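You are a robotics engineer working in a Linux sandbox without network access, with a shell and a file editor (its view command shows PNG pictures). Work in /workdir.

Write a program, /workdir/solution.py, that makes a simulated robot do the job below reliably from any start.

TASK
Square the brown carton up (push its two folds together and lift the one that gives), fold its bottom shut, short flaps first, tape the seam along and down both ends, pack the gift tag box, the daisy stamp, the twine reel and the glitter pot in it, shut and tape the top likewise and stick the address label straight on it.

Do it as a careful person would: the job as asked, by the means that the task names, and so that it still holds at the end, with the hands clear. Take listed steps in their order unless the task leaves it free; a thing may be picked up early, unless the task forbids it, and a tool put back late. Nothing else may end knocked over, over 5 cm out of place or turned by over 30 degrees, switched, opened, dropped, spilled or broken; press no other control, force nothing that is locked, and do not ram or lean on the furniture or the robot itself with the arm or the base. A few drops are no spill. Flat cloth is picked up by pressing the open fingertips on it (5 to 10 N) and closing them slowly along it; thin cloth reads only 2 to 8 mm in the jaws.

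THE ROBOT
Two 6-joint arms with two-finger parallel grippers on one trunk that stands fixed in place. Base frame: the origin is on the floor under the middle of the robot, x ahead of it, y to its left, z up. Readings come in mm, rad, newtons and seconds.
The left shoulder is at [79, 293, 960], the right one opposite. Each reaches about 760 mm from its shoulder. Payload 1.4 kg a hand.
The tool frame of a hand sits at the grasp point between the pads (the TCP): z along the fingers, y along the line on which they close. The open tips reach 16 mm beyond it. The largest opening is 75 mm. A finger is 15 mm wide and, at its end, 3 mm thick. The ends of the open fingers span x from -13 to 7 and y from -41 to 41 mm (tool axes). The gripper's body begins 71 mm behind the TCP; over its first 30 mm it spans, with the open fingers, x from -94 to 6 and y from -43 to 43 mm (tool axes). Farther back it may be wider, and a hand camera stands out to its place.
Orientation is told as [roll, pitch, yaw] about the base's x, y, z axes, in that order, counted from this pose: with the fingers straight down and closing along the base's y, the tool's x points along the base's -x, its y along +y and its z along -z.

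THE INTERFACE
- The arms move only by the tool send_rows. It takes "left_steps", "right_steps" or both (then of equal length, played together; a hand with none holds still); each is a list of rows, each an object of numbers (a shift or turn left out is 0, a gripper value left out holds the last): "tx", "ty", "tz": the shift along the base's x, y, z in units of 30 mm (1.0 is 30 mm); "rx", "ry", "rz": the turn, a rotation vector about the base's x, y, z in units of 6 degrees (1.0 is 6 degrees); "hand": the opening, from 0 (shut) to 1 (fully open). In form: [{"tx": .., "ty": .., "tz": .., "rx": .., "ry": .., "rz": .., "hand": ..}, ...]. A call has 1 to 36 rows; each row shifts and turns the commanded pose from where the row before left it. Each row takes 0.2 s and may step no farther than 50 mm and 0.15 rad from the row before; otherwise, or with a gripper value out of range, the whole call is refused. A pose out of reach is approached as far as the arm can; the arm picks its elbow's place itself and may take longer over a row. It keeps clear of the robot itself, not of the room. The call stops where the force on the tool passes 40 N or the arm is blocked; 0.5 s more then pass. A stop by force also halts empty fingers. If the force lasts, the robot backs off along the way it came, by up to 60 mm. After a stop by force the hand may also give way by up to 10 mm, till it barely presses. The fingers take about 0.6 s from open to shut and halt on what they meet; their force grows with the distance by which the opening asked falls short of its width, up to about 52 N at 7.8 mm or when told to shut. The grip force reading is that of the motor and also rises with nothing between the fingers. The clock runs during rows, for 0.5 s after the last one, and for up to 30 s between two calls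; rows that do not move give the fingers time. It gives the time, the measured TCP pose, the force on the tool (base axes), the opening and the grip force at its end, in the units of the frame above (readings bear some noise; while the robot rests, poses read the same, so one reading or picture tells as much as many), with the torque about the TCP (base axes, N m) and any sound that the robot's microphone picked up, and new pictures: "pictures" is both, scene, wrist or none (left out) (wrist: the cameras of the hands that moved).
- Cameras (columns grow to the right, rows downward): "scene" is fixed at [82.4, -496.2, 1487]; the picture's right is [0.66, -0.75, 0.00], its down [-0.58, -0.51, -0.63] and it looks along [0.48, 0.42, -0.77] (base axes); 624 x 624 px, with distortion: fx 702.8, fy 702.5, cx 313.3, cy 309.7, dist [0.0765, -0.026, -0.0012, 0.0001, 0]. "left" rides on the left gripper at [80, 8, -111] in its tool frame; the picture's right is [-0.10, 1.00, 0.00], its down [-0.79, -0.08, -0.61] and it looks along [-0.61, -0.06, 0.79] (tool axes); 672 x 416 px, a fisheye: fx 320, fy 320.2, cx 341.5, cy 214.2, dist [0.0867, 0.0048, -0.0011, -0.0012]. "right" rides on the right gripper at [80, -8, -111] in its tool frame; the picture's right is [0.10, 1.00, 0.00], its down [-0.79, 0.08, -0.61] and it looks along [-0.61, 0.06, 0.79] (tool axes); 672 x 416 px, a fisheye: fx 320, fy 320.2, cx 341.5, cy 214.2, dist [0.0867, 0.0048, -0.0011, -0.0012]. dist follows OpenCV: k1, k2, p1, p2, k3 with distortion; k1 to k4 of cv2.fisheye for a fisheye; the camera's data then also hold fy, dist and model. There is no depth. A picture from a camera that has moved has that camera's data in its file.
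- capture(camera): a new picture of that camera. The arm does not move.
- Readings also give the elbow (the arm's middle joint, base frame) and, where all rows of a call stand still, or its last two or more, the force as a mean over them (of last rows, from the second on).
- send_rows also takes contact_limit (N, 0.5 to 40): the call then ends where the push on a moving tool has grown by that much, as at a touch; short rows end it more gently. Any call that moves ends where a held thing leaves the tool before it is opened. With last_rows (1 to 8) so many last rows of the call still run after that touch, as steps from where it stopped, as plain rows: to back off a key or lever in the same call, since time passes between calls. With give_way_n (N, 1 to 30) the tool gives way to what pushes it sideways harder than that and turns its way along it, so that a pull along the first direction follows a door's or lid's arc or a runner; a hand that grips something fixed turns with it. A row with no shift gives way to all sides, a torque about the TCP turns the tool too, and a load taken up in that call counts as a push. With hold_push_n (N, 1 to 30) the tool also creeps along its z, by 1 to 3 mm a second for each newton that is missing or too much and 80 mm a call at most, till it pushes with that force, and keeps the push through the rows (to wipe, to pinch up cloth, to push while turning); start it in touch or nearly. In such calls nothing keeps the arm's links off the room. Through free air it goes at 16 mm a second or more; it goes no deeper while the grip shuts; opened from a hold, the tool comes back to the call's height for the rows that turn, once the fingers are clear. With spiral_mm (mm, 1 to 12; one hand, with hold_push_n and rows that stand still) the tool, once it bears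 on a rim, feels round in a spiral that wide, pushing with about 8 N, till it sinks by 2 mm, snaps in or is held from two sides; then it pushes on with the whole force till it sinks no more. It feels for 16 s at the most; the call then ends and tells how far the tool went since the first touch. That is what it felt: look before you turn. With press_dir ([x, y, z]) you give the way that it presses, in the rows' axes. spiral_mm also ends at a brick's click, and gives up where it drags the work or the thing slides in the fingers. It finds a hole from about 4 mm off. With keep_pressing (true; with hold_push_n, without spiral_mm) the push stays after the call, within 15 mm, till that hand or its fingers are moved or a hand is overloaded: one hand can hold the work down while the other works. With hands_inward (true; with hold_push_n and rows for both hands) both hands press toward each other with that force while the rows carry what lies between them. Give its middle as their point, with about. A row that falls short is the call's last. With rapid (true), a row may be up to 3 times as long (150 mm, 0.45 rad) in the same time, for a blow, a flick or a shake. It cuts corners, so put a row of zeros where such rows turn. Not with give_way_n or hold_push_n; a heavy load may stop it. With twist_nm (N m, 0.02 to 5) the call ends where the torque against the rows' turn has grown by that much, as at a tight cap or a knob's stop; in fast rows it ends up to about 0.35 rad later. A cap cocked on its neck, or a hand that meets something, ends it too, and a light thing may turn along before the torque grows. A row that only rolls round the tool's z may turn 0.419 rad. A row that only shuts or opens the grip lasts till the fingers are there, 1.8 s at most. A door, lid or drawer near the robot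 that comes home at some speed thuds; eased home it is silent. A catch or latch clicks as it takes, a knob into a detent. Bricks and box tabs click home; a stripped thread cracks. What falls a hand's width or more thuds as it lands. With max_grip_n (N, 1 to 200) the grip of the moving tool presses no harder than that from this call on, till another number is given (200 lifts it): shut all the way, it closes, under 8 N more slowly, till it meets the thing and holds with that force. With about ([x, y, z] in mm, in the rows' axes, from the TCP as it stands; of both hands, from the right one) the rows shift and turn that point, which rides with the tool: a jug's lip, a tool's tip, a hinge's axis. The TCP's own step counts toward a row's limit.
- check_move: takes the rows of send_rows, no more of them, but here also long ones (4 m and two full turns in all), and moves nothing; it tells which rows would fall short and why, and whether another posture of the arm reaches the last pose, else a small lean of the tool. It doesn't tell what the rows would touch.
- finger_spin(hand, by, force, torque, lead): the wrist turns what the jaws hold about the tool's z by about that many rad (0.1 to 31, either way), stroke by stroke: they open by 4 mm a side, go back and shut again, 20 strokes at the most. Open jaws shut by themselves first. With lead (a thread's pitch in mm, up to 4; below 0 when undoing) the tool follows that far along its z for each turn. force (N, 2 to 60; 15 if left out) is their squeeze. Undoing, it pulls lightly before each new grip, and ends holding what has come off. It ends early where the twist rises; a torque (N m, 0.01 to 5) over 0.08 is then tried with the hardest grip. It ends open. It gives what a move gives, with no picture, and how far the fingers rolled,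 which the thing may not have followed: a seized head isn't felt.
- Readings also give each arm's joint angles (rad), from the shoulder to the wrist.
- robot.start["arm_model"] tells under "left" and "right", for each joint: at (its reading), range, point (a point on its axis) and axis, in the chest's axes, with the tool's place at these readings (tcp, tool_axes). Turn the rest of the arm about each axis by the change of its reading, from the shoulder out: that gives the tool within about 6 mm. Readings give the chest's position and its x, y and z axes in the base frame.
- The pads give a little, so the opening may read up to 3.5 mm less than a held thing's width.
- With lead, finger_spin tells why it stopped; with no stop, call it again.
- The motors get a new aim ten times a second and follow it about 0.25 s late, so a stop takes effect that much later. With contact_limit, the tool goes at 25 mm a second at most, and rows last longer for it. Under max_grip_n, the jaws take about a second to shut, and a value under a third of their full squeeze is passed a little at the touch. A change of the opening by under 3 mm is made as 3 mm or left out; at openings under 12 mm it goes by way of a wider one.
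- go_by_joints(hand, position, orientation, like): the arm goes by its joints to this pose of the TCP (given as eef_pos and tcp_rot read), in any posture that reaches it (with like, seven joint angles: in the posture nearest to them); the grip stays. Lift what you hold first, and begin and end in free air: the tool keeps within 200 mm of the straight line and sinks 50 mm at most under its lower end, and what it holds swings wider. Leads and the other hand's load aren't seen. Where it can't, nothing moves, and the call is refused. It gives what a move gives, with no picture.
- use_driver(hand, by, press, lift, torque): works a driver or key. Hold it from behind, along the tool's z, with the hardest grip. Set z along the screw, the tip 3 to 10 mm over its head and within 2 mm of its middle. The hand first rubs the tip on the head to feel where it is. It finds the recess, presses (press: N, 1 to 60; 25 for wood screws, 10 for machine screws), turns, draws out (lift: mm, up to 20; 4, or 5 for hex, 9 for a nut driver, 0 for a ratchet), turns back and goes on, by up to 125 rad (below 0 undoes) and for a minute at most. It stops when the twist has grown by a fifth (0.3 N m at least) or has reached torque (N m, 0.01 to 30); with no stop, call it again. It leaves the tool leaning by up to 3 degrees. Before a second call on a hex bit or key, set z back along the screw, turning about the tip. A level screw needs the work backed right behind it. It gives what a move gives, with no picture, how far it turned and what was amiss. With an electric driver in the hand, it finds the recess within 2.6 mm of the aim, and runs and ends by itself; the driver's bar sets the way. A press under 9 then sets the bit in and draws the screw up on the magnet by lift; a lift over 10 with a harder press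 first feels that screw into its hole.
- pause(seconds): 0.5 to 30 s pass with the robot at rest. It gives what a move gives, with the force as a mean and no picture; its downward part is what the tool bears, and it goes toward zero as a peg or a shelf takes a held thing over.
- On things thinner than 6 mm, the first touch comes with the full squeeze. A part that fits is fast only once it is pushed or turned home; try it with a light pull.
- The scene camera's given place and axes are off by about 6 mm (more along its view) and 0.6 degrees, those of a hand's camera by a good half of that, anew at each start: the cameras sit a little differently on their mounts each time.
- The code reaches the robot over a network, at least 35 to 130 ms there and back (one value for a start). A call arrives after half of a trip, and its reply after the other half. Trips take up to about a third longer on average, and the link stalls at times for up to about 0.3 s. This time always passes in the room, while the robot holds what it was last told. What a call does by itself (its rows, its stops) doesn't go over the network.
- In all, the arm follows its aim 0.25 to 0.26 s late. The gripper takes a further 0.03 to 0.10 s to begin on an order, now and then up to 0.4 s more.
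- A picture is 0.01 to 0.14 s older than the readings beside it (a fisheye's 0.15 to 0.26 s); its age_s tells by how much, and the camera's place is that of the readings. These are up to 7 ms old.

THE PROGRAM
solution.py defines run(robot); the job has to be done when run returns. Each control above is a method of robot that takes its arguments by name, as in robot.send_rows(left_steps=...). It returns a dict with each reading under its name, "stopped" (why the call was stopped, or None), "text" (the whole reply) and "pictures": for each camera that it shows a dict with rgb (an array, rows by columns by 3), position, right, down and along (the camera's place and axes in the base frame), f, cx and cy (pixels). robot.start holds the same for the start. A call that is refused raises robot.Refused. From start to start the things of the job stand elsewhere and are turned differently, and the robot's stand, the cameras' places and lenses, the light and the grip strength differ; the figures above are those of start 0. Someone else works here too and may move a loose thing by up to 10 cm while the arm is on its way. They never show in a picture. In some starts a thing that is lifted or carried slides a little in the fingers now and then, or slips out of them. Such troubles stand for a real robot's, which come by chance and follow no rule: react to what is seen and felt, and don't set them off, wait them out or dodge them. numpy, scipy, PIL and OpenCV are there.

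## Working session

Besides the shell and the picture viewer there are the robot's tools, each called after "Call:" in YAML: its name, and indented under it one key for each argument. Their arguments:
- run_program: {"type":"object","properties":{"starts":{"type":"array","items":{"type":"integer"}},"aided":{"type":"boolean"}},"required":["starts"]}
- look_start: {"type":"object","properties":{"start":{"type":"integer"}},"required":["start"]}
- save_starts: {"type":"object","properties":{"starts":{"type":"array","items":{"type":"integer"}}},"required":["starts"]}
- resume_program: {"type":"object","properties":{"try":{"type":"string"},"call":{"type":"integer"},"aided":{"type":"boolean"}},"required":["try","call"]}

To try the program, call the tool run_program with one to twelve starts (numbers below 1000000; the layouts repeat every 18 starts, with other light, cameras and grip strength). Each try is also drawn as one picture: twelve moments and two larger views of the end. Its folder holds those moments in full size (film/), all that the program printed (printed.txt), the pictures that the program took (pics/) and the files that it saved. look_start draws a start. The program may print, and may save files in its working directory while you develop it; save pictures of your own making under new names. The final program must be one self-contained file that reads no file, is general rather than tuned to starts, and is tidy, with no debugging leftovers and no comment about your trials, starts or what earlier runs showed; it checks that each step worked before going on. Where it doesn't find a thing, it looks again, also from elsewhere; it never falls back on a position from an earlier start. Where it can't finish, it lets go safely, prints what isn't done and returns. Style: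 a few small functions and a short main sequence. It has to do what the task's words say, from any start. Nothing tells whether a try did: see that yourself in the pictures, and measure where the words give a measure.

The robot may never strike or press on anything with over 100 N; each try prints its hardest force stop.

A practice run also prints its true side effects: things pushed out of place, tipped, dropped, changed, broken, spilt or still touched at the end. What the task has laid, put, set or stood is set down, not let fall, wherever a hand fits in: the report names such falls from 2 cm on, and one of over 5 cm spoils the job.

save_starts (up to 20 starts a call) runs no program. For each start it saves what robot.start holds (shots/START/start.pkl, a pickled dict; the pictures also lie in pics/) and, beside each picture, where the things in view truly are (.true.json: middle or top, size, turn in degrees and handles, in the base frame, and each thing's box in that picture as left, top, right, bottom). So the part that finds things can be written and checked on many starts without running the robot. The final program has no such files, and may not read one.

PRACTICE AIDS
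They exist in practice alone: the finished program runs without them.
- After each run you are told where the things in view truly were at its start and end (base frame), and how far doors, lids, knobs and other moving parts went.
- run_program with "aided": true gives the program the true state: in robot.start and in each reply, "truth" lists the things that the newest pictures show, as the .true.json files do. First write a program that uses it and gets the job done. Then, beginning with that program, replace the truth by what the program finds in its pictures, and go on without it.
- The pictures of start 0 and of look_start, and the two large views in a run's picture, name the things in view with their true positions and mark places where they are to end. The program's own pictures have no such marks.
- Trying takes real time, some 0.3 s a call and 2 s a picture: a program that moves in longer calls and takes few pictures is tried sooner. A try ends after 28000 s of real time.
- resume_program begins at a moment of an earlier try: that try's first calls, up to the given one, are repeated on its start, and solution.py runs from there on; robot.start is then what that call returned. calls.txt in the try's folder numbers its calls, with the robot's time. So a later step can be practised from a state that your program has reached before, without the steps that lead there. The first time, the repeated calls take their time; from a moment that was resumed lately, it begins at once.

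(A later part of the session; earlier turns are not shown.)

```bash
cd /workdir; cat src/a_geom.py src/b_arm.py src/b_room.py
```

```text
import itertools

import cv2
import numpy as np
from scipy import ndimage
from scipy.optimize import least_squares
from scipy.spatial.transform import Rotation

TABLE = 740.0
X, Y, Z = np.eye(3)
DOWN = np.diag([-1.0, 1.0, -1.0])


class Trouble(Exception):
    """A step could not be done."""


# ---------------------------------------------------------------- geometry

def vec(*values):
    return np.array(values, float)


def unit(v):
    return v / np.linalg.norm(v, axis=-1, keepdims=True)


def turn(axis, degrees):
    """The rotation about an axis by one angle, or by each of many."""
    K, a = np.cross(np.eye(3), axis), np.radians(degrees)[..., None, None]
    return np.eye(3) + np.sin(a) * K + (1 - np.cos(a)) * (K @ K)


def rotvec(R):
    return Rotation.from_matrix(R).as_rotvec()


def pose(p=(0, 0, 0), R=np.eye(3)):
    T = np.zeros(np.broadcast_shapes(np.shape(p)[:-1], R.shape[:-2]) + (4, 4))
    T[..., :3, :3], T[..., :3, 3], T[..., 3, 3] = R, p, 1
    return T


def inv(T):
    return np.linalg.inv(T)


def apply(T, points):
    return np.asarray(points, float) @ T[:3, :3].T + T[:3, 3]


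def nudge(six):
    """The small motion given by a shift (mm) and a rotation vector (rad)."""
    return pose(six[:3], Rotation.from_rotvec(six[3:6]).as_matrix())


def flat_pose(x, y, degrees, z=TABLE):
    return pose((x, y, z), turn(Z, degrees))


def heading(T):
    return np.degrees(np.arctan2(T[1, 0], T[0, 0]))


def wrap(degrees, period=360):
    return (degrees + period / 2) % period - period / 2


class View:
    """A picture with the lens and the place of its camera."""

    def __init__(self, picture, T=None):
        self.rgb = picture["rgb"]
        self.focal = vec(picture["f"], picture["fy"])
        self.centre = vec(picture["cx"], picture["cy"])
        self.dist = np.array(picture["dist"], float)
        self.fisheye = picture["model"] == "fisheye"
        axes = np.column_stack([picture[k] for k in ("right", "down", "along")])
        self.told = pose(picture["position"], Rotation.from_matrix(axes).as_matrix())
        self.T = self.told if T is None else T

    def project(self, points, T=None):
        """Pixels of points; those behind the camera land far outside the picture."""
        p = apply(inv(self.T if T is None else T), points)
        x, y, z = p[..., 0], p[..., 1], p[..., 2]
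        k = self.dist
        if self.fisheye:
            r = np.hypot(x, y) + 1e-9
            a = np.arctan2(r, z)
            s = a * (1 + k[0] * a**2 + k[1] * a**4 + k[2] * a**6 + k[3] * a**8) / r
            u, v, seen = x * s, y * s, a < 1.35
        else:
            x, y = x / np.maximum(z, 1), y / np.maximum(z, 1)
            r2 = x * x + y * y
            s = 1 + k[0] * r2 + k[1] * r2**2 + k[4] * r2**3
            u = x * s + 2 * k[2] * x * y + k[3] * (r2 + 2 * x * x)
            v = y * s + k[2] * (r2 + 2 * y * y) + 2 * k[3] * x * y
            seen = r2 < 1.2
        return np.where(seen[..., None], np.stack([u, v], -1) * self.focal + self.centre, -9999.0)

    def rays(self, pixels):
        K = vec(self.focal[0], 0, self.centre[0], 0, self.focal[1], self.centre[1], 0, 0, 1).reshape(3, 3)
        undistort = cv2.fisheye.undistortPoints if self.fisheye else cv2.undistortPoints
        xy = undistort(np.asarray(pixels, float).reshape(-1, 1, 2), K, self.dist).reshape(-1, 2)
        return unit(np.column_stack([xy, np.ones(len(xy))])) @ self.T[:3, :3].T

    def at_height(self, pixels, z):
        d = self.rays(pixels)
        return self.T[:3, 3] + d * ((z - self.T[2, 3]) / d[:, 2:])

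    def sample(self, image, points, T=None):
        px = self.project(points, T).astype(np.float32)
        px = px.reshape(px.shape[0], -1, 2)
        out = cv2.remap(image, px[..., 0], px[..., 1], cv2.INTER_LINEAR)
        return out.reshape(np.shape(points)[:-1] + image.shape[2:])

    def rectify(self, image, plane, xs, ys):
        """The image as it falls on the x-y plane of a frame: rows follow ys, columns xs."""
        gx, gy = np.meshgrid(xs, ys)
        return self.sample(image, apply(plane, np.stack([gx, gy, 0 * gx], -1)))


# ---------------------------------------------------------------- arms

LINKS = vec([0, 0, 0], [20, 0, 0], [0, 0, 264], [245, 0, 60], [74, 0, 0], [0, 0, 0])
AXES = vec(Z, Y, Y, Y, Z, X)
FLANGE = pose((166.3, 0, -44), vec([0, 0, 1], [0, 1, 0], [-1, 0, 0]))
LOW = vec(-2.5, -1.536, -1.536, -1.536, -1.536, -2.06)
HIGH = vec(2.5, 2.06, 1.483, 1.536, 1.536, 2.06)
MASSES = vec(0, 1.3, 0.9, 0.46, 0.35, 0.8)
CENTRES = vec([0, 0, 0], [0, 0, 132], [125, 0, 55], [60, 0, 0], [10, 0, 0], [80, 0, 0])
SAG = np.radians([0.07, 0.07, 0.06, 0.3, 0.45, 0.45])
STIFFNESS = vec(80, 80, 80, 10, 10, 10)
FRICTION = np.radians([0.22, 0.55, 0.4, 0.4, 0.35, 0.35])
TIP = vec(-3, 0, 16)
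# Spread of an arm's unknowns: joint offsets, camera mount, stand, sag.
SPREAD = np.r_[np.radians([0.4, 0.4, 0.4, 2.5, 2.5, 2.5]), [2.5] * 3, [0.005] * 3, 15, 15, 3, 0.001, 0.001, 0.006, SAG * 0.3]


class Arm:
    """One arm: its kinematics, the errors of its readings and the pose that it was last told."""

    def __init__(self, side):
        self.side = side
        self.sign = 1 if side == "right" else -1
        self.base = vec(60, -300 * self.sign, 960)
        self.aim = None
        self.opening = 1.0
        self.errors = np.zeros(len(SPREAD))
        self.goal, self.push, self.point = None, np.zeros(3), TIP
        self.weight, self.weight_at = 0.0, TIP
        self.slack = np.zeros(6)
        self.held = np.zeros((0, 4))

    def read(self, reply):
        def get(name):
            return np.array(reply[f"{self.side}_{name}"], float)

        self.reading = pose(get("eef_pos"), Rotation.from_euler("xyz", get("tcp_rot")).as_matrix() @ DOWN)
        self.force, self.width = get("wrist_force"), float(get("gripper_width"))
        q = get("joint angles")
        self.q = vec(self.sign * q[0], q[1], q[3] - np.pi / 2, q[4], self.sign * (np.pi / 2 - q[5]), self.sign * q[6])
        if self.aim is None:
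            self.aim = self.goal = self.reading
            self.wanted = self.q

    def frames(self, q):
        """The poses of the six links and of the tool."""
        out = [pose(self.base)]
        for k in range(6):
            out.append(out[-1] @ pose(LINKS[k], turn(AXES[k], np.degrees(q[..., k]))))
        return out[1:] + [out[-1] @ FLANGE]

    def joints(self, T):
        """Joint angles for tool poses, and their least distance from a limit (negative: out of reach)."""
        W = T @ inv(FLANGE)
        x, y, z = np.moveaxis(W[..., :3, 3] - self.base, -1, 0)
        yaw = np.arctan2(y, x)
        R = turn(Z, -np.degrees(yaw)) @ W[..., :3, :3]
        swing = np.arcsin(np.clip(R[..., 1, 0], -1, 1))
        pitch = (np.arctan2(-R[..., 2, 0], R[..., 0, 0]) + np.pi / 2) % (2 * np.pi) - np.pi / 2
        roll = np.arctan2(-R[..., 1, 2], R[..., 1, 1])
        r, h = np.hypot(x, y) - 20 - 74 * np.cos(pitch), z + 74 * np.sin(pitch)
        upper, fore, span = 264.0, np.hypot(245, 60), np.hypot(r, h)
        bend = np.arccos(np.clip((span**2 - upper**2 - fore**2) / (2 * upper * fore), -1, 1))
        shoulder = np.arctan2(r, h) - np.arctan2(fore * np.sin(bend), upper + fore * np.cos(bend))
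        elbow = bend - np.arctan2(245, 60)
        q = np.stack([yaw, shoulder, elbow, pitch - shoulder - elbow, swing, roll], -1)
        return q, np.minimum(np.minimum(q - LOW, HIGH - q).min(-1), (upper + fore - 2 - span) / 100)

    def weight_torques(self, q):
        frames = np.array(self.frames(q)[:6])
        centres = np.einsum("nij,nj->ni", frames[:, :3, :3], CENTRES) + frames[:, :3, 3]
        outer = np.triu(np.ones((6, 6))) * MASSES
        moments = outer @ centres - outer.sum(1)[:, None] * frames[:, :3, 3]
        return np.einsum("ni,nij,nj->n", np.cross(moments, -0.00981 * Z), frames[:, :3, :3], AXES)

    def true(self, told=None, errors=None):
        """Where the tool really is when it reads the pose told."""
        e = self.errors if errors is None else errors
        q = self.joints(self.reading if told is None else told)[0]
        T = self.frames(q + e[:6] + (SAG + e[18:]) * self.weight_torques(q))[-1]
        return pose(self.base) @ nudge(e[12:18]) @ pose(-self.base) @ T

    def told(self, T):
        """The reading at which the tool really has the pose T."""
        told = T
        for _ in range(3):
            told = told @ inv(self.true(told)) @ T
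        return told

    def torques(self, q):
        """The joint torques (N m) that the push and the thing held ask for."""
        frames = np.array(self.frames(q))
        axes = np.einsum("nij,nj->ni", frames[:6, :3, :3], AXES)
        loads = (self.point, self.push), (self.weight_at, self.weight * Z)
        return sum((np.cross(apply(frames[6], at) - frames[:6, :3, 3], force) * axes).sum(1) for at, force in loads) / 1000

    def command(self, T, push):
        """The pose to tell, so that the soft joints bring the tool to T and it pushes there with this force."""
        q = self.joints(self.told(T))[0]
        self.slack = np.clip(self.slack + 4 * (q - self.wanted), -FRICTION, FRICTION)
        self.goal, self.push, self.wanted = T, push, q
        return self.frames(q + self.slack + self.torques(q) * (1 / STIFFNESS + SAG))[-1]

    def accept(self):
        """Takes the place at which the hand has come to rest in free air as the one that was asked for."""
        self.goal, self.push = self.now(), np.zeros(3)
        self.wanted = self.joints(self.told(self.goal))[0]
        self.aim = self.command(self.goal, self.push)

    def now(self):
        """Where the tool really is, with the give of the links under its load."""
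        return self.true(self.frames(self.q - SAG * self.torques(self.q))[-1])

    def lag(self):
        """How far the working point is short of its goal, and the further push that would take it there."""
        frames = np.array(self.frames(self.q))
        axes = np.einsum("nij,nj->ni", frames[:6, :3, :3], AXES)
        levers = np.cross(axes, apply(frames[6], self.point) - frames[:6, :3, 3])
        short = apply(self.goal, self.point) - apply(self.now(), self.point)
        return short, np.linalg.solve(levers.T * (1 / STIFFNESS + SAG) @ levers / 1000 + np.eye(3), short)

    def camera(self, view, reading, errors=None):
        e = self.errors if errors is None else errors
        return self.true(reading, e) @ inv(reading) @ view.told @ nudge(e[6:12])

    def margin(self, T):
        return self.joints(T)[1]

    def bearing(self, p):
        return np.degrees(np.arctan2(p[1] - self.base[1], p[0] - self.base[0]))


def facing(along, camera_side):
    """The tool's axes with the fingers along one direction and the camera on the given side."""
    z = unit(vec(*along))
    x = unit(camera_side - z * (z @ camera_side))
    return np.column_stack([x, np.cross(z, x), z])


def tip_at(point, R):
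    return pose(point - R @ TIP, R)


# ---------------------------------------------------------------- keeping clear

# Balls (x, y, z, radius) that cover the arm: one open finger, the hand, the wrist and the forearm.
FINGER = vec([-7, 2, 13, 3], [3, 2, 13, 3], [-13, 3, 3, 4], [2, 3, 3, 5], [-21, 5, -9, 6], [1, 5, -9, 6], [-10, 6, -16, 7],
             [-33, 7, -25, 8], [-1, 7, -25, 8], [-18, 8, -32, 9], [-48, 10, -42, 11], [-3, 10, -42, 11], [-26, 12, -52, 13],
             [-80, 13, -62, 14], [-56, 14, -62, 15], [-6, 14, -62, 15])
HAND = vec(*[[x, y, -78, 18] for x in (-79, -44, -9) for y in (-30, 0, 30)], [-84, 0, -102, 16], [-44, 0, -108, 31], [-44, 0, -138, 31],
           [0, 0, -124, 9], [20, 0, -124, 9], [40, 0, -124, 9], [60, 0, -124, 9], [87, 0, -123, 22])
WRIST = vec([0, 0, 0, 42], [45, 0, 10, 42], [55, 0, 65, 45])
FOREARM = vec([0, 0, 0, 50], [60, 0, 55, 40], [120, 0, 60, 38], [180, 0, 60, 38])


def balls(arm, q, opening=None):
    """Centres and radii of the balls that cover an arm and what it holds."""
    parts = {6: np.vstack([FINGER, FINGER * (1, -1, 1, 1), HAND, arm.held]), 3: WRIST, 2: FOREARM}
    frames = arm.frames(q)
    centres = [part[:, :3] @ np.swapaxes(frames[k][..., :3, :3], -1, -2) + frames[k][..., None, :3, 3] for k, part in parts.items()]
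    apart = 37.5 * np.asarray(arm.opening if opening is None else opening)[..., None, None] * frames[6][..., None, :3, 1]
    centres[0][..., :32, :] += apart * np.repeat((1, -1), 16)[:, None]
    return np.concatenate(centres, -2), np.concatenate([part[:, 3] for part in parts.values()])


def block(T, low, high):
    """A box between two corners in a frame."""
    low, high = vec(*low), vec(*high)
    return inv(T @ pose((low + high) / 2)).astype(np.float32), np.abs(high - low).astype(np.float32) / 2


def distances(points, blocks):
    """Signed distance of each point from the nearest block."""
    points, least = points.astype(np.float32), np.float32(1e3)
    for T, half in blocks:
        beyond = np.abs(points @ np.swapaxes(T[..., :3, :3], -1, -2) + T[..., None, :3, 3]) - half
        outside = np.maximum(beyond, 0)
        deepest = np.maximum(np.maximum(beyond[..., 0], beyond[..., 1]), beyond[..., 2])
        least = np.minimum(least, np.sqrt(np.einsum("...i,...i", outside, outside)) + np.minimum(deepest, 0))
    return least


def arm_blocks(arm, T=None, opening=None):
    """Blocks that cover an arm, for the other one to avoid."""
    frames = arm.frames(arm.joints(arm.goal if T is None else T)[0])
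    wide = 37.5 * (arm.opening if opening is None else opening)
    return [block(frames[6], (-25, -wide - 8, -12), (8, wide + 8, 16)), block(frames[6], (-55, -wide - 20, -45), (8, wide + 20, -12)),
            block(frames[6], (-94, -wide - 30, -112), (8, wide + 30, -45)), block(frames[6], (-75, -30, -166), (-13, 30, -112)),
            block(frames[6], (-13, -20, -142), (105, 20, -104)), block(frames[3], (-38, -38, -38), (98, 38, 105)),
            block(frames[2], (-40, -38, 0), (245, 38, 98)), block(frames[1], (-45, -45, 0), (45, 45, 300))]


def room_left(arm, q, blocks, opening=None, touching=False):
    """The least gap between an arm and the blocks. At work, the fingertips may touch and the rest needs ever more room."""
    centres, radii = balls(arm, q, opening)
    if touching:
        radii = radii + np.r_[np.tile(np.clip((4 - FINGER[:, 2]) * 0.1, -8, 6) - 12 * (FINGER[:, 2] > 0), 2), np.full(len(radii) - 32, 6)]
    return (distances(centres, blocks) - radii).min(-1)


def orientations(step=15):
    """Tool axes in all directions that point level or downward, each at all rolls."""
    leans = [turn(Z, spin) @ turn(Y, -lean) @ turn(Z, -spin) for lean in range(0, 106, step * 2 // 3)
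             for spin in np.linspace(0, 360, int(360 / step * np.sin(np.radians(lean))) + 1, endpoint=False)]
    return (np.array(leans)[:, None] @ turn(Z, np.arange(0, 360, step)) @ DOWN).reshape(-1, 3, 3)


ORIENTATIONS = orientations()


def rate(arm, paths, blocks, opening=None, touching=True):
    """Marks for paths (path, step, pose) by their distance from the joints' limits and from things: below 0 is no good."""
    q, margin = arm.joints(paths)
    marks = (margin.min(1) - 0.07) * 60
    marks[np.abs(np.diff(q, axis=1)).max((1, 2), initial=0) > 1.5] = -99
    good = marks > 0
    if good.any():
        gaps = room_left(arm, q[good], blocks, opening, touching).min(1)
        worst = np.minimum(marks[good], gaps)
        marks[good] = np.where(worst < 0, worst, 1 / (1 / (marks[good] + 1e-3) + 1 / (np.abs(gaps) + 1e-3) + 0.05))
    return marks


def route(arm, goal, blocks, want=14):
    """Joint angles on a clear way from where the arm is to the goal: direct, or by one or two places in between."""
    start, end = arm.joints(arm.goal)[0], arm.joints(goal)[0]
    ends = room_left(arm, np.array([start, end]), blocks)
    shares, spread = np.linspace(0, 1, 17)[:, None], 0

    def clear(a, b):
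        q = a[..., None, :] + shares * (b - a)[..., None, :]
        need = np.minimum(*[least - 2 + 40 * np.abs(q - at).max(-1) for least, at in zip(ends, (start, end))])
        return (room_left(arm, q, blocks) > np.minimum(need, want * (1 - spread))).all(-1)

    if clear(start, end):
        return [end]
    rng = np.random.default_rng(0)
    for spread in (0.1, 0.2, 0.3, 0.45, 0.6):
        hands = arm.frames(start + rng.choice((0, 0, 0.2, 0.5, 0.8, 1, 1), (240, 1)) * (end - start))[-1]
        lifts = rng.normal(0, 100 * spread, (240, 3)) + rng.random((240, 1)) * (120 + 300 * spread) * Z
        turns = Rotation.from_rotvec(rng.normal(0, spread, (240, 3))).as_matrix()
        vias, margin = arm.joints(pose(lifts) @ hands @ pose(-60 * rng.random((240, 1)) * Z, turns))
        vias = vias[margin > 0.08]
        vias = vias[room_left(arm, vias, blocks) > want * (1 - spread)]
        firsts, lasts = vias[clear(start, vias)], vias[clear(vias, end)]
        ways = [(a, b) for a in firsts for b in lasts]
        ways.sort(key=lambda way: np.linalg.norm(np.diff([start, *way, end], axis=0) * (2, 2, 2, 1, 1, 0.5), axis=1).sum())
        for a, b in ways[:80]:
            if clear(a, b):
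                return [a, b, end]
    raise Trouble(f"the {arm.side} arm found no clear way")
```

```bash
cd /workdir; cat src/c_rig.py src/f_carton.py
```

```text
# ---------------------------------------------------------------- moving

def between(A, B, share):
    R = Rotation.from_rotvec(share * rotvec(B[:3, :3] @ A[:3, :3].T)).as_matrix() @ A[:3, :3]
    return pose(A[:3, 3] + share * (B[:3, 3] - A[:3, 3]), R)


def gap(A, B):
    """Distance (mm) and angle (degrees) from one pose to another."""
    return np.linalg.norm(B[:3, 3] - A[:3, 3]), np.degrees(np.linalg.norm(rotvec(B[:3, :3] @ A[:3, :3].T)))


def row(A, B, opening):
    step = [*(B[:3, 3] - A[:3, 3]) / 30, *np.degrees(rotvec(B[:3, :3] @ A[:3, :3].T)) / 6, opening]
    return dict(zip(("tx", "ty", "tz", "rx", "ry", "rz", "hand"), map(float, step)))


class Rig:
    """The robot with both arms."""

    def __init__(self, robot):
        self.robot = robot
        self.left, self.right = self.arms = Arm("left"), Arm("right")
        self.mat = self.scene_camera = None
        self.room = {}
        self.take(robot.start)

    def take(self, reply):
        self.reply = reply
        for arm in self.arms:
            arm.read(reply)

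    def play(self, tracks, **options):
        """Sends poses, one a row, for one or both arms. Returns why it was stopped, if it was."""
        rows = {arm: [] for arm in tracks}
        for poses in zip(*tracks.values()):
            n = int(np.max([gap(arm.aim, T) / vec(48, 8.3) for arm, T in zip(tracks, poses)])) + 1
            for arm, T in zip(tracks, poses):
                rows[arm] += [row(between(arm.aim, T, k / n), between(arm.aim, T, (k + 1) / n), arm.opening) for k in range(n)]
                arm.aim = T
        for first in range(0, len(rows[arm]), 36):
            self.take(self.robot.send_rows(**{arm.side + "_steps": rows[arm][first:first + 36] for arm in tracks}, **options))
            if self.reply["stopped"]:
                for arm in tracks:
                    arm.push = np.zeros(3)
                    arm.accept()
                    arm.aim = arm.reading
                return self.reply["stopped"]
        return None

    def follow(self, paths, speed=30, **options):
        """Moves arms through true poses, each alone or with the force to push with, at speed mm a row."""
        tracks = {arm: [] for arm in paths}
        for goals in zip(*paths.values()):
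            goals = [goal if isinstance(goal, tuple) else (goal, np.zeros(3)) for goal in goals]
            far = np.max([(*gap(arm.goal, T), np.linalg.norm(push - arm.push)) for arm, (T, push) in zip(paths, goals)], axis=0)
            n = int(max(far[0] / speed, far[1] / min(speed / 3, 6.5), far[2] / 3)) + 1
            for arm, (T, push) in zip(paths, goals):
                start, before = arm.goal, arm.push
                tracks[arm] += [arm.command(between(start, T, k / n), before + (push - before) * k / n) for k in range(1, n + 1)]
        for arm in tracks:
            worst = min(tracks[arm], key=arm.margin)
            if arm.margin(worst) < 0:
                note("OUT OF REACH", arm.side, arm.margin(worst), worst[:3, 3], arm.joints(worst)[0])
        return self.play(tracks, **options)

    def move(self, goals, speed=30, within=None):
        """Moves hands through free air, and goes on correcting till they are within so many mm."""
        for _ in range(4):
            stopped = self.follow({arm: [T] for arm, T in goals.items()}, speed)
            for arm in goals:
                arm.accept()
            if stopped or not within or all(gap(arm.goal, T)[0] < within for arm, T in goals.items()):
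                return stopped

    def work(self, paths, speed=10, within=5, most=7):
        """Follows paths of (pose, push) against a resistance, mending each push by up to so many newtons as the hand lags."""
        extras = {arm: np.zeros(3) for arm in paths}
        for goals in zip(*paths.values()):
            for _ in range(3):
                stopped = self.follow({arm: [(T, push + extras[arm])] for arm, (T, push) in zip(paths, goals)}, speed)
                if stopped:
                    raise Trouble(f"a hand was stopped at work: {stopped}")
                lags = {arm: arm.lag() for arm in paths}
                for arm, (_, more) in lags.items():
                    extras[arm] = (extras[arm] + 0.8 * more) / max(np.linalg.norm(extras[arm] + 0.8 * more) / most, 1)
                if all(np.linalg.norm(short) < within for short, _ in lags.values()):
                    break
            brief(self, *[x for arm in paths for x in (arm.side[0], lags[arm][0], arm.push)])
        return max(np.linalg.norm(short) for short, _ in lags.values())

    def other(self, arm):
        return self.arms[arm is self.left]

    def around(self, arm, *things):
        """All that an arm has to keep clear of: the room, the other arm and these blocks."""
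        return [part for group in self.room.values() for part in group] + arm_blocks(self.other(arm)) + list(things)

    def travel(self, arm, goal, things=(), speed=40, within=None):
        """Takes a hand to a pose by a clear way."""
        q, path = arm.joints(arm.goal)[0], []
        for via in route(arm, goal, self.around(arm, *things)):
            count = int(np.abs(via - q).max() / 0.04) + 1
            poses = arm.frames(q + (via - q) * np.linspace(0, 1, count + 1)[1:, None])[-1]
            for T, following in zip(poses, [*poses[1:], None]):
                far = following is None or gap(path[-1] if path else arm.goal, following) / vec(speed, 6.5)
                if np.max(far) >= 1:
                    path.append(T)
            q = via
        stopped = self.follow({arm: path}, speed)
        arm.accept()
        if stopped:
            raise Trouble(f"the {arm.side} arm was stopped on its way: {stopped}")
        if within and gap(arm.goal, goal)[0] > within:
            self.move({arm: goal}, within=within)

    def grip(self, openings, rows=3, **options):
        for arm, opening in openings.items():
            arm.opening = opening
        return self.play({arm: [arm.aim] * rows for arm in openings}, **options)

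    def park(self, *arms):
        self.move({arm: pose((270, -arm.sign * 300, 1010), turn(Y, -15) @ DOWN) for arm in arms}, speed=45)

    def rest(self, arm, things=()):
        """Takes a hand out of the other one's way."""
        self.travel(arm, pose((250, -arm.sign * 420, 1030), turn(Z, -arm.sign * 30) @ turn(Y, -20) @ DOWN), things)

    def look(self, arm=None):
        if arm is None:
            return View(self.robot.capture(camera="scene")["pictures"]["scene"], self.scene_camera)
        self.take(self.robot.pause(seconds=0.5))
        view = View(self.robot.capture(camera=arm.side)["pictures"][arm.side])
        view.T = arm.camera(view, arm.reading)
        return view


# ---------------------------------------------------------------- the carton

HALF = vec(78.5, 108.5, 51)
BOARD, FLAP = 3.5, 76.0
PANELS = list(itertools.product(("short", "long"), (1, -1)))


class Carton:
    """The opened carton. Its frame sits in the middle: x across the seam, y along it, z to the end that is worked on."""

    def __init__(self, T, shear=0.0, folds=None):
        self.T, self.shear = T, shear
        self.folds = folds or {(kind, side, end): 0.0 for kind, side in PANELS for end in (1, -1)}

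    def moved(self, T=None, shear=None):
        return Carton(self.T if T is None else T, self.shear if shear is None else shear, dict(self.folds))

    def wall(self, kind, side):
        """A wall's frame: x along it, y out of its outer face, z to the end that is worked on."""
        slant = turn(Z, self.shear)
        if kind == "short":
            return self.T @ pose(side * (HALF[1] - BOARD / 2) * Y, slant @ turn(Z, 90 - 90 * side))
        return self.T @ pose(slant @ X * side * (HALF[0] - BOARD / 2), turn(Z, -90 * side))

    def flap(self, kind, side, angle=None, end=1):
        """A flap's frame: x along its crease, y out of its outer face, z to its free edge."""
        crease = pose((HALF[2] - 4 * (kind == "short")) * Z, turn(X, self.folds[kind, side, end] if angle is None else angle))
        return self.wall(kind, side) @ pose(R=turn(Y, 90 - 90 * end)) @ crease

    def blocks(self, but=()):
        parts = []
        for kind, side in PANELS:
            wide = HALF[0 if kind == "short" else 1]
            parts.append(block(self.wall(kind, side), (-wide, -2, -HALF[2]), (wide, 2, HALF[2] - 4)))
            parts += [block(self.flap(kind, side, end=end), (5 - wide, -2, 0), (wide - 5, 2, FLAP))
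                      for end in (1, -1) if end < 0 or (kind, side) not in but]
        return parts


def lying(front, shear):
    """The carton on its side, given the place of the wall that lies on the mat."""
    return Carton(front @ pose(BOARD / 2 * Z, turn(Y, -90)) @ pose(turn(Z, shear) @ X * (HALF[0] - BOARD / 2)), shear)


def best(rig, arm, paths, things, opening, cost=0):
    """The mark and the path of the best of many paths for a hand at work."""
    marks = rate(arm, paths, [part for group in rig.room.values() for part in group] + list(things), opening)
    merits = np.where(marks > 0, 100 + marks - cost, marks)
    k = np.argmax(merits)
    note("choose", arm.side, (marks > 0).sum(), "of", len(marks), "mark", marks[k].round(1), "along", paths[k, 1, :3, 2] * 100, "cam", paths[k, 1, :3, 0] * 100)
    return merits[k], paths[k]


def choose(rig, arm, paths, things, opening, cost=0):
    merit, path = best(rig, arm, paths, things, opening, cost)
    if merit <= 0:
        raise Trouble(f"the {arm.side} hand cannot get at its work")
    return path


def near(wanted, degrees):
    """The tool axes within an angle of the wanted ones, and how far off each is."""
    offs = np.degrees(np.linalg.norm(rotvec(ORIENTATIONS @ wanted.T), axis=1))
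    return np.concatenate([[wanted], ORIENTATIONS[offs < degrees]]), np.r_[0, offs[offs < degrees]]


def open_up(rig, front):
    """Pushes the two folds of the flat carton together and raises the one that gives."""
    left, right = rig.arms
    angles = vec(2, 2, 2, 2, 4, 12, 24, 35, 48, 62, 78, 97, 70, 45, 25)
    pushes = vec(0, 0, 4, 12, 24, 25, 22, 12, 6, 3, 2, 2, 0, 0, 0)
    late = np.interp(np.maximum.accumulate(angles), (47, 97), (0, 1))
    fronts = front @ pose(-60 * late[:, None] * Y)
    folds = (fronts @ pose((0, -105, BOARD), turn(X, -angles)) @ pose(-153.5 * Y))[:, :3, 3]
    tips = folds - np.r_[16, 14, np.full(11, 8), 20, 35][:, None] * front[:3, 1] + np.r_[45, np.interp(angles[1:], (2, 60), (-6, -10))][:, None] * Z
    stops = (fronts @ pose(vec([0, 118, 55], [0, 115, 5], *[[0, 109, 1 + 14 * (share > 0)] for share in late[2:]])))[:, :3, 3]
    leans = np.arange(-20, 61, 5.0)
    axes = front[:3, :3] @ turn(Y, -leans) @ facing((0, -0.17, -1), Y)
    plans = {right: choose(rig, right, tip_at(tips, axes[:, None]), [], 0, np.abs(leans) / 5)}
    axes, offs = near(front[:3, :3] @ facing((0.4, -0.45, -1), -X), 50)
    paths = tip_at(stops, turn(front[:3, 0], -18 * late) @ axes[:, None])
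    plans[left] = choose(rig, left, paths, lying(fronts, angles - 90).blocks(), 0, offs / 3)
    rig.grip({left: 0, right: 0})
    for arm in rig.arms:
        rig.travel(arm, plans[arm][0], [block(front, (-127, -255, 0), (127, 105, 8))])
    rig.move({arm: plans[arm][1] for arm in rig.arms}, speed=15, within=1.5)
    forces = {right: pushes[:, None] * (front[:3, :3] @ turn(X, -angles / 3) @ Y),
              left: -(0.9 * pushes[:, None] + 1) * front[:3, 1] - 7 * (late[:, None] == 0) * Z}
    rig.follow({left: [(plans[left][2], forces[left][2])]}, speed=5)
    for part, speed in ((slice(2, 5), 4), (slice(5, 8), 4), (slice(8, 9), 4), (slice(9, 12), 6), (slice(12, None), 15)):
        stopped = rig.follow({arm: list(zip(plans[arm][part], forces[arm][part])) for arm in rig.arms}, speed)
        state(rig, f"open {stopped and stopped[:50]}")
    rig.move({arm: pose(40 * Z - 25 * arm.sign * front[:3, 1]) @ plans[arm][-1] for arm in rig.arms})


def stand_up(rig, carton, goal):
    """Takes the lying carton by its upper flap and rolls it upright over its far lower edge."""
    edge = inv(carton.T) @ carton.flap("long", -1, 0, end=-1) @ pose(FLAP * Z)
    edge = pose(edge[:3, 3])
    tilts = vec(0, 0, 0, 12, 25, 38, 48, 58, 68, 79, 90, 90)
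    start = carton.T @ edge @ pose(R=turn(Y, 90))
    stages = carton.moved(np.array([between(start, goal @ edge, min(tilt / 48, 1)) @ pose(R=turn(Y, tilt - 90)) @ inv(edge) for tilt in tilts]))
    paths, costs = [], []
    for first, last, along, yaw, roll in itertools.product((-15, -25, -35, -45), (-10, 0, 10), (-40, 0, 40), range(-50, 51, 10), (0, 180)):
        flaps = stages.flap("long", 1, first + (last - first) * tilts / 90)
        flaps[:3] = pose(vec([-45, 0, 8], [-10, 0, -0.5 * abs(first)], [0, 0, 0]) @ start[:3, :3].T) @ flaps[:3]
        flaps[-1] = flaps[-1] @ pose((0, 0, 65))
        paths.append(flaps @ pose((along, 0, 42), turn(Y, yaw) @ turn(X, 180) @ turn(Z, roll)))
        costs.append((abs(first) + abs(last) + abs(along) / 2 + abs(yaw) / 2) / 12)
    options = {arm: best(rig, arm, np.array(paths), stages.blocks(but=[("long", 1)]), np.r_[0.8, 0.8, np.zeros(8), 0.6, 0.6], np.array(costs)) for arm in rig.arms}
    arm = max(options, key=lambda arm: options[arm][0])
    merit, plan = options[arm]
    if merit <= 0:
        raise Trouble("no hand can stand the carton up")
    rig.rest(rig.other(arm), carton.blocks())
    rig.grip({arm: 0.8})
    rig.travel(arm, plan[0], carton.blocks(), within=2)
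    rig.follow({arm: plan[1:3]}, speed=10)
    rig.grip({arm: 0}, rows=5)
    snap(rig, "pinched")
    rig.follow({arm: plan[3:7]}, speed=12)
    snap(rig, "half")
    rig.follow({arm: [(T, -1.5 * Z) for T in plan[7:-1]]}, speed=12)
    snap(rig, "up")
    rig.follow({arm: plan[-2:-1]})
    rig.grip({arm: 0.6})
    rig.move({arm: plan[-1]}, speed=15)
    carton.T = goal


def pinches(rig, arm, stages, kind, side, things=()):
    """A way to take an upright flap from above and to keep hold of it through the carton's stages, and to let go."""
    paths, costs = [], []
    for bend, height, along, yaw, roll in itertools.product((0, -7, -14), (52, 62), (-30, -15, 0, 15, 30), range(-40, 41, 10), (0, 180)):
        grips = stages.flap(kind, side, bend * np.clip(stages.shear / 40, 0, 1)) @ pose((along, 0, height), turn(Y, yaw) @ turn(X, 180) @ turn(Z, roll))
        grips[[0, -1]] = grips[[0, -1]] @ pose(-55 * Z)
        paths.append(grips)
        costs.append((abs(along) + abs(yaw) / 2 - 2 * bend + height) / 12)
    return choose(rig, arm, np.array(paths), [*stages.blocks(but=[(kind, side)]), *things], np.r_[0.5, 0.5, np.zeros(len(grips) - 4), 0.5, 0.5], np.array(costs))


def square(rig, carton, spot, over=57):
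    """Takes both short flaps, bends the carton past square so that it stays square, and sets it on the spot."""
    shears = np.r_[[carton.shear] * 2, np.linspace(carton.shear, over, 7), over / 2, 0, 0, 0]
    places = [carton.T] * 2 + [pose(10 * Z) @ spot @ pose(R=turn(Z, -shear / 2)) for shear in shears[2:-2]] + [pose(-3 * Z) @ spot] * 2
    stages = carton.moved(np.array(places), shears)
    plans = {arm: pinches(rig, arm, stages, "short", -arm.sign) for arm in rig.arms}
    rig.grip({arm: 0.5 for arm in plans})
    for arm, plan in plans.items():
        rig.travel(arm, plan[0], carton.blocks(), within=2)
    rig.follow({arm: plan[1:2] for arm, plan in plans.items()}, speed=12)
    rig.grip({arm: 0 for arm in plans}, rows=5)
    snap(rig, "both")
    rig.follow({arm: plan[2:9] for arm, plan in plans.items()}, speed=12)
    snap(rig, "over")
    rig.follow({arm: plan[9:-1] for arm, plan in plans.items()}, speed=12)
    snap(rig, "square")
    carton.T, carton.shear = spot, 0.0
    return plans


def sweep(rig, arm, carton, kind, side, to, things=()):
    """Poses and pushes with which shut fingers sweep a flap of the upper end over to an angle."""
    angles = np.r_[0, np.linspace(0, to, int(to / 15) + 1)]
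    frames = carton.flap(kind, side, angles)
    tips = (frames @ pose(vec([0, 28, 70], *[[0, 4, 58]] * (len(angles) - 1))))[:, :3, 3]
    starts = ORIENTATIONS[(ORIENTATIONS[:, :, 2] @ frames[0, :3, 1] < 0) & (np.abs(ORIENTATIONS[:, :, 2] @ frames[0, :3, 0]) < 0.6)]
    paths = np.concatenate([tip_at(tips, turn(frames[0, :3, 0], share * angles) @ starts[:, None]) for share in (0.15, 0.35)])
    slant = 1 + np.einsum("nki,ki->nk", paths[..., :3, 2], frames[:, :3, 1])
    body = carton.moved()
    body.folds[kind, side, 1] = angles + 10
    path = choose(rig, arm, paths, [*body.blocks(), *things], 0, 15 * slant.max(1))
    return list(zip(path, -frames[:, :3, 1] * np.interp(angles, (0, 15, 90), (0, 3.5, 5))[:, None]))
```

```bash
cd /workdir; cat src/g_gun.py dev/harness.py dev/e1.py dev/e2.py dev/fake.py lg.sh
```

```text
# ---------------------------------------------------------------- the tape gun

ROLLER, ROLL = vec(142, -48, 0), vec(37, 12, 0)
GUN = vec(*[[x, -16, 0, 19] for x in range(-140, -20, 25)], *[[37 + 28 * np.cos(a), 12 + 28 * np.sin(a), 0, 32] for a in np.arange(7) * 0.9],
          [100, 0, 0, 27], [120, -30, 14, 14], [120, -30, -14, 14], [142, -48, 14, 13], [142, -48, -14, 13])


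def gun_blocks(T):
    return [block(T, (-153, -27, -29), (-20, -5, 16)), block(T @ pose(ROLL), (-52, -45, -29), (52, 52, 29)), block(T, (80, -60, -29), (154, 30, 27))]


def gun_grip(at, lean, side):
    """The hand's pose on the handle, in the gun's frame: leaning toward the roll, the camera on the roll's side or not."""
    return pose((at, -16, -6), facing(turn(Y, -lean) @ -Z, side * X))


def gun_on_seam(y, z, degrees):
    """The gun's pose in the carton's frame, with its roller at y, z and its nose pointing at an angle from the seam."""
    nose = turn(X, degrees) @ Y
    R = np.column_stack([nose, np.cross(nose, X), -X])
    return pose(vec(0, y, z) - R @ ROLLER, R)


def hold_gun(arm, grip, weight=4.0):
    """Tells the arm that it holds the gun by this grip."""
    arm.held = np.column_stack([apply(inv(grip), GUN[:, :3]), GUN[:, 3]])
    arm.weight, arm.weight_at, arm.point = weight, apply(inv(grip), (25, 0, 0)), apply(inv(grip), ROLLER)


def hold_nothing(arm):
    arm.held, arm.weight, arm.point = np.zeros((0, 4)), 0.0, TIP


# ---- development harness
import pickle, json, os, time, traceback
np.set_printoptions(precision=1, suppress=True, linewidth=200)
import sys, types, base64, io
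MOD = sys.modules['job'] = types.ModuleType('job')
for _n, _c in list(globals().items()):
    if isinstance(_c, type) and _c.__module__ == __name__:
        _c.__module__ = 'job'; setattr(MOD, _n, _c)
class Counted:
    def __init__(self, robot, n=0):
        self._r, self.n, self.start, self.Refused, self.last, self.t = robot, n, robot.start, robot.Refused, robot.start, 0
        self.shots = []
    def __getattr__(self, name):
        f = getattr(self._r, name)
        def g(**kw):
            self.n += 1
            r = f(**kw)
            self.last = r; self.t = r.get('t', self.t)
            with open('trace.txt', 'a') as o:
                o.write(f"{self.n} t={self.t} {name} {[(k, len(v) if 'steps' in k else v) for k, v in kw.items()]} stopped={r.get('stopped')} " + ' '.join(f"{s[0].upper()} {r.get(s+'_eef_pos')} F{r.get(s+'_wrist_force')} w{r.get(s+'_gripper_width')}" for s in ('left', 'right') if s+'_steps' in kw) + ' ' + ' | '.join(l for l in r['text'].split('\n') if not any(l.startswith(w) for w in ('t:', 'left_', 'right_', 'chest', 'left joints allow', 'right joints allow', 'taken'))) + '\n')
            return r
        return g
ROBOT = [None]
def note(*a):
    with open('log.txt', 'a') as o:
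        print(f'[{ROBOT[0].n}]', *a, file=o)
def checkpoint(rig, name):
    r, rig.robot = rig.robot, None
    reply, rig.reply = rig.reply, None
    pickle.dump((r.n, rig), open(f'ck_{name}.pkl', 'wb'))
    rig.robot, rig.reply = r, reply
    note('CHECKPOINT', name, 't', r.t)
def begin(robot):
    if not CK:
        ROBOT[0] = Counted(robot)
        return Rig(ROBOT[0])
    n, rig = pickle.loads(base64.b64decode(CK))
    rig.robot = ROBOT[0] = Counted(robot, n)
    rig.take(robot.pause(seconds=0.5)); ROBOT[0].n += 1
    return rig
def things(rig):
    return {t['name'].replace('brown carton ', ''): t for t in rig.robot.last.get('truth', [])}
def snap(rig, name, arm=None):
    v = rig.look(arm)
    k = len([f for f in os.listdir('.') if f.startswith('s_') and f.endswith('.png')])
    cv2.imwrite(f's_{k:02d}_{name}.png', v.rgb[..., ::-1])
    T = things(rig)
    pickle.dump(dict(view=v.__dict__, truth=T, arms={a.side: (a.now(), a.q, a.width) for a in rig.arms}), open(f's_{k:02d}_{name}.pkl', 'wb'))
    c = T.get('brown carton')
    note(name, (c['centre'], c['yaw'], c['tilt']) if c else '', ' '.join(f"{''.join(w[0] for w in n.split()[:2])}{t['now']:.0f}" for n, t in sorted(T.items(), key=lambda i: i[0].split()[1:]) if 'now' in t),
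         '| L', apply(rig.left.now(), TIP), rig.left.force, 'R', apply(rig.right.now(), TIP), rig.right.force)
    return v

def state(rig, name):
    rig.take(rig.robot.pause(seconds=0.5))
    T = things(rig); c = T.get('brown carton')
    note(name, (c['centre'], c['yaw'], c['tilt']) if c else '', ' '.join(f"{''.join(w[0] for w in n.split()[:2])}{t['now']:.1f}" for n, t in sorted(T.items(), key=lambda i: i[0].split()[1:]) if 'now' in t),
         '| L', apply(rig.left.now(), TIP), np.array(rig.reply['left_mean force']), 'R', apply(rig.right.now(), TIP), np.array(rig.reply['right_mean force']))
def wall(rig):
    T = things(rig)
    return T['left wall']['now'] if 'left wall' in T else T['right wall']['now'] if 'right wall' in T else 180 - T['back wall']['now']

def joints_log(rig):
    out=[]
    for a in rig.arms:
        fr=a.frames(a.q); p=fr[-1][:3,3]; F=np.array(rig.reply.get(a.side+'_mean force',a.force)); M=np.array(rig.reply[a.side+'_torque'])
        tau=[(f[:3,:3]@ax)@(np.cross((p-f[:3,3])/1000,F)+M) for f,ax in zip(fr,AXES)]
        out.append((a.side,a.joints(a.aim)[0]-a.q,np.array(tau)))
    with open('joints.pkl','ab') as o: pickle.dump(out,o)

OFFSET=vec(-9,-2,0)
def furnish_dev(rig):
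    m=rig.mat
    rig.room=dict(table=[block(m,(-245,-900,-200),(500,640,0))],wall=[block(m,(-1500,630,-700),(700,900,1500))],
      trunk=[block(np.eye(4),(-300,-400,0),(150,400,900)),block(np.eye(4),(-900,-900,1380),(1200,900,1900))],
      leaflet=[block(m@pose((160,0,0),turn(Y,42)),(0,-230,0),(150,230,360))],
      feeder=[block(flat_pose(596,103,0),(-85,-62,0),(62,62,78))],tray=[block(flat_pose(371,123,0),(-92,-92,0),(92,92,14)),block(flat_pose(371,123,0),(-72,-72,0),(72,72,40))],
      cloth=[block(m,(70,400,0),(330,630,130))],bin=[block(m,(130,-700,0),(400,-430,100))],
      gun=[block(flat_pose(446,-527,0),(-155,-30,0),(-20,0,48)),block(flat_pose(446,-527,0),(-30,-62,0),(155,67,58))])
def upgrade(rig):
    fresh=Arm('left')
    for a in rig.arms:
        for k,v in fresh.__dict__.items(): a.__dict__.setdefault(k,v)
def true_carton(rig):
    """Frame from the truth: x from the back wall to the front wall."""
    T=things(rig); return {k:vec(*T[k]['centre'])+OFFSET for k in ('brown carton','back wall','left wall','right wall') if k in T}

def weigh(rig, arm, n=2):
    T, out = arm.goal, []
    for dz in (20, -20) * n:
        rig.follow({arm: [pose((0, 0, dz)) @ T, T]}, speed=10)
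        rig.take(rig.robot.pause(seconds=1)); out.append(np.r_[rig.reply[arm.side + '_mean force'], np.array(rig.reply[arm.side + '_torque']) * 100])
    return np.mean(out, 0)
def true_gun(rig):
    g = things(rig).get('blue tape gun')
    return g and (g['centre'], g['yaw'], g['tilt'], g.get('handles'))
def aim_camera(rig, arm, target, far=220, things=(), prefer=None):
    mount = inv(arm.reading) @ View(rig.robot.capture(camera=arm.side)['pictures'][arm.side]).told
    look = ORIENTATIONS @ mount[:3, :3] @ unit(vec(0, -0.45, 1))
    Ts = pose(target - look * far - ORIENTATIONS @ mount[:3, 3], ORIENTATIONS)
    marks = rate(arm, Ts[:, None], rig.around(arm, *things), touching=False)
    best = np.argmax(np.where(marks > 3, look @ unit(vec(*prefer)) + marks / 200, -9))
    rig.travel(arm, Ts[best], things)
def truth_front(rig):
    rig.look(); T = things(rig); c = T['brown carton']
    a = wall(rig) if any('wall' in k for k in T) else 90
    return flat_pose(*(vec(*c['centre']) + OFFSET)[:2], c['yaw'] + 90), a - 90
def truth_frame(rig):
    """Sets the standing carton's frame and shear from the truth."""
    F, shear = truth_front(rig)
    z = things(rig)['brown carton']['centre'][2]
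    rig.carton.T, rig.carton.shear = pose((z - TABLE) * Z) @ F @ pose(turn(Z, shear) @ X * 76.75), shear
    note('carton', rig.carton.T[:3, 3], heading(rig.carton.T).round(1), round(shear, 1))
def brief(rig, *more):
    T = things(rig); c = T.get('brown carton')
    note(*([c['centre'], c['yaw'], c['tilt']] if c else []), ' '.join(f"{''.join(w[0] for w in n.split()[:2])}{t['now']:.0f}" for n, t in sorted(T.items(), key=lambda i: i[0].split()[1:]) if 'now' in t and abs(t['now']) > 2 and n not in ('right wall', 'back wall')), *more)

def run(robot):
    rig=begin(robot); upgrade(rig); furnish_dev(rig)
    L,R=rig.arms
    L.accept();R.accept()
    front,_=truth_front(rig)
    open_up(rig,front)
    rig.carton=carton=lying(*truth_front(rig))
    checkpoint(rig,'opened')
    spot=flat_pose(345,-125,0,TABLE+127)
    stand_up(rig,carton,spot@pose(R=turn(Z,-carton.shear/3)))
    truth_frame(rig)
    checkpoint(rig,'stood')
    rig.plans=plans=square(rig,carton,spot)
    rig.grip({R:0.5}); state(rig,'right open')
    rig.move({R:plans[R][-1]},speed=15)
    truth_frame(rig)
    checkpoint(rig,'square')
    plan,angles=sweep(rig,R,carton,'short',-1,130,arm_blocks(L))
    rig.grip({R:0})
    rig.travel(R,plan[0],carton.blocks(),within=2)
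    for k in range(1,len(plan)):
        rig.follow({R:plan[k:k+1]},speed=10)
        (snap if k%3==1 else state)(rig,f'fold{angles[k]:.0f}')
    rig.follow({R:[plan[-3]]},speed=10); state(rig,'back')
    checkpoint(rig,'one')
    rig.follow({R:[pose((0,0,30))@plan[-3]]},speed=10); state(rig,'back')
    rig.follow({R:[pose((0,0,100))@plan[-3]]},speed=10); snap(rig,'free'); snap(rig,'freeR',R)

def run(robot):
    rig=begin(robot); upgrade(rig); furnish_dev(rig)
    L,R=rig.arms
    carton=rig.carton
    F=carton.wall('short',1)
    hold=F@pose(R=turn(Z,7))@inv(F)@L.goal
    rig.follow({L:[hold]},speed=8)
    truth_frame(rig)
    plan=sweep(rig,R,carton,'short',-1,135,arm_blocks(L))
    rig.grip({R:0})
    rig.travel(R,plan[0][0],carton.blocks(),within=2)
    rig.work({R:plan[1:],L:[(hold,-push*(1,1,0)) for T,push in plan[1:]]})
    snap(rig,'down'); snap(rig,'down',R)
    checkpoint(rig,'one')
    for T,push in plan[-3:2:-2]:
        rig.follow({R:[T],L:[hold]},speed=10); brief(rig,R.lag()[0])
    snap(rig,'free')
"""Runs solution.py against a kinematic stand-in."""
from common import *
import time
def build(path='/workdir/solution.py'):
    g={'__name__':'m'};exec(compile(open(path).read(),path,'exec'),g);return g
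class Fake:
    Refused=RuntimeError
    def __init__(s,g,poses):
        s.g=g;s.arms={k:g['Arm'](k) for k in poses};s.T=dict(poses);s.w={k:75. for k in poses};s.t=0;s.start=s.reply();s.bad=0
    def reply(s):
        g=s.g;r={'t':s.t,'stopped':None,'text':'','truth':[]}
        for k,a in s.arms.items():
            T=s.T[k];q=a.joints(T)[0]
            r[k+'_eef_pos']=T[:3,3];r[k+'_tcp_rot']=g['Rotation'].from_matrix(T[:3,:3]@g['DOWN'].T).as_euler('xyz')
            r[k+'_wrist_force']=r[k+'_mean force']=r[k+'_torque']=np.zeros(3);r[k+'_gripper_width']=s.w[k]
            r[k+'_joint angles']=[a.sign*q[0],q[1],0,q[2]+np.pi/2,q[3],np.pi/2-a.sign*q[4],a.sign*q[5]]
        return r
    def send_rows(s,**kw):
        g=s.g
        for k in s.T:
            worst=1
            for r in kw.get(k+'_steps',[]):
                d=30*np.array([r['tx'],r['ty'],r['tz']]);w=np.radians(6*np.array([r['rx'],r['ry'],r['rz']]))
                assert np.linalg.norm(d)<50 and np.linalg.norm(w)<0.15,('row too long',d,w)
                s.T[k]=g['pose'](s.T[k][:3,3]+d,g['Rotation'].from_rotvec(w).as_matrix()@s.T[k][:3,:3]);s.w[k]=75*r['hand']
                worst=min(worst,s.arms[k].margin(s.T[k]))
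            if worst<0: s.bad+=1
        s.t+=0.5+0.2*max(len(v) for k,v in kw.items() if 'steps' in k)
        return s.reply()
    def pause(s,seconds): s.t+=seconds; return s.reply()
def prepare(g,quiet=False):
    g['note']=(lambda *a:None) if quiet else lambda *a:print(*a)
    for n in ('snap','brief','state','checkpoint','aim_camera'): g[n]=lambda *a,**k:None
    g['true_gun']=lambda rig:None
    rate=g['rate']
    def why(arm,paths,blocks,opening=None,touching=True):
        marks=rate(arm,paths,blocks,opening,touching)
        if marks.max()<=0 and not quiet:
            q,m=arm.joints(paths);ok=np.nonzero(m.min(1)>0.07)[0]
            print('   reachable',len(ok),'of',len(paths))
            if not len(ok):
                i=m.min(1).argmax();print('   best margin',m[i]*100,np.degrees(q[i,m[i].argmin()]))
            for i in ok[np.argsort(-marks[ok])[:3]]:
                gaps=np.array([g['room_left'](arm,q[i],[b],opening,touching) for b in blocks]);b,k=np.unravel_index(gaps.argmin(),gaps.shape)
                c,r=g['balls'](arm,q[i],opening);ball=(g['distances'](c,[blocks[b]])-r)[k];ball[[0,1,2,3,16,17,18,19]]+=12*touching
                print('   along',paths[i,k,:3,2]*100,'cam',paths[i,k,:3,0]*100,'gaps',gaps.min(0),'block',b,blocks[b][1]*2,'ball',ball.argmin(),c[k,ball.argmin()])
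        return marks
    g['rate']=why
    np.set_printoptions(precision=1,suppress=True,linewidth=200)
if __name__=='__main__':
    g=build();prepare(g)
    n,rig=pickle.loads(g['base64'].b64decode(g['CK']))
    g['truth_frame']=lambda r:None; fr=iter([-88.,-50.,-50]); g['truth_front']=lambda r:(g['flat_pose'](416,-140-60*((a:=next(fr))>-80),0),a)
    t=time.time();f=Fake(g,{a.side:a.reading for a in rig.arms});
    try: g['run'](f)
    except g['Trouble'] as e: print('TROUBLE',e)
    print('robot time',f.t,'cpu',time.time()-t,'bad',f.bad)
#!/bin/bash
d=$(ls -dt /workdir/runs/* | head -1); echo $d
if [ "$1" = f ]; then sed 's/array//g' $d/log.txt; else sed 's/ [lrbf][bt]-\?[0-9.]\+//g; s/array//g' $d/log.txt; fi | sed 's/  */ /g; s/\[ /[/g; s/\.0,/,/g' | cut -c1-260
```

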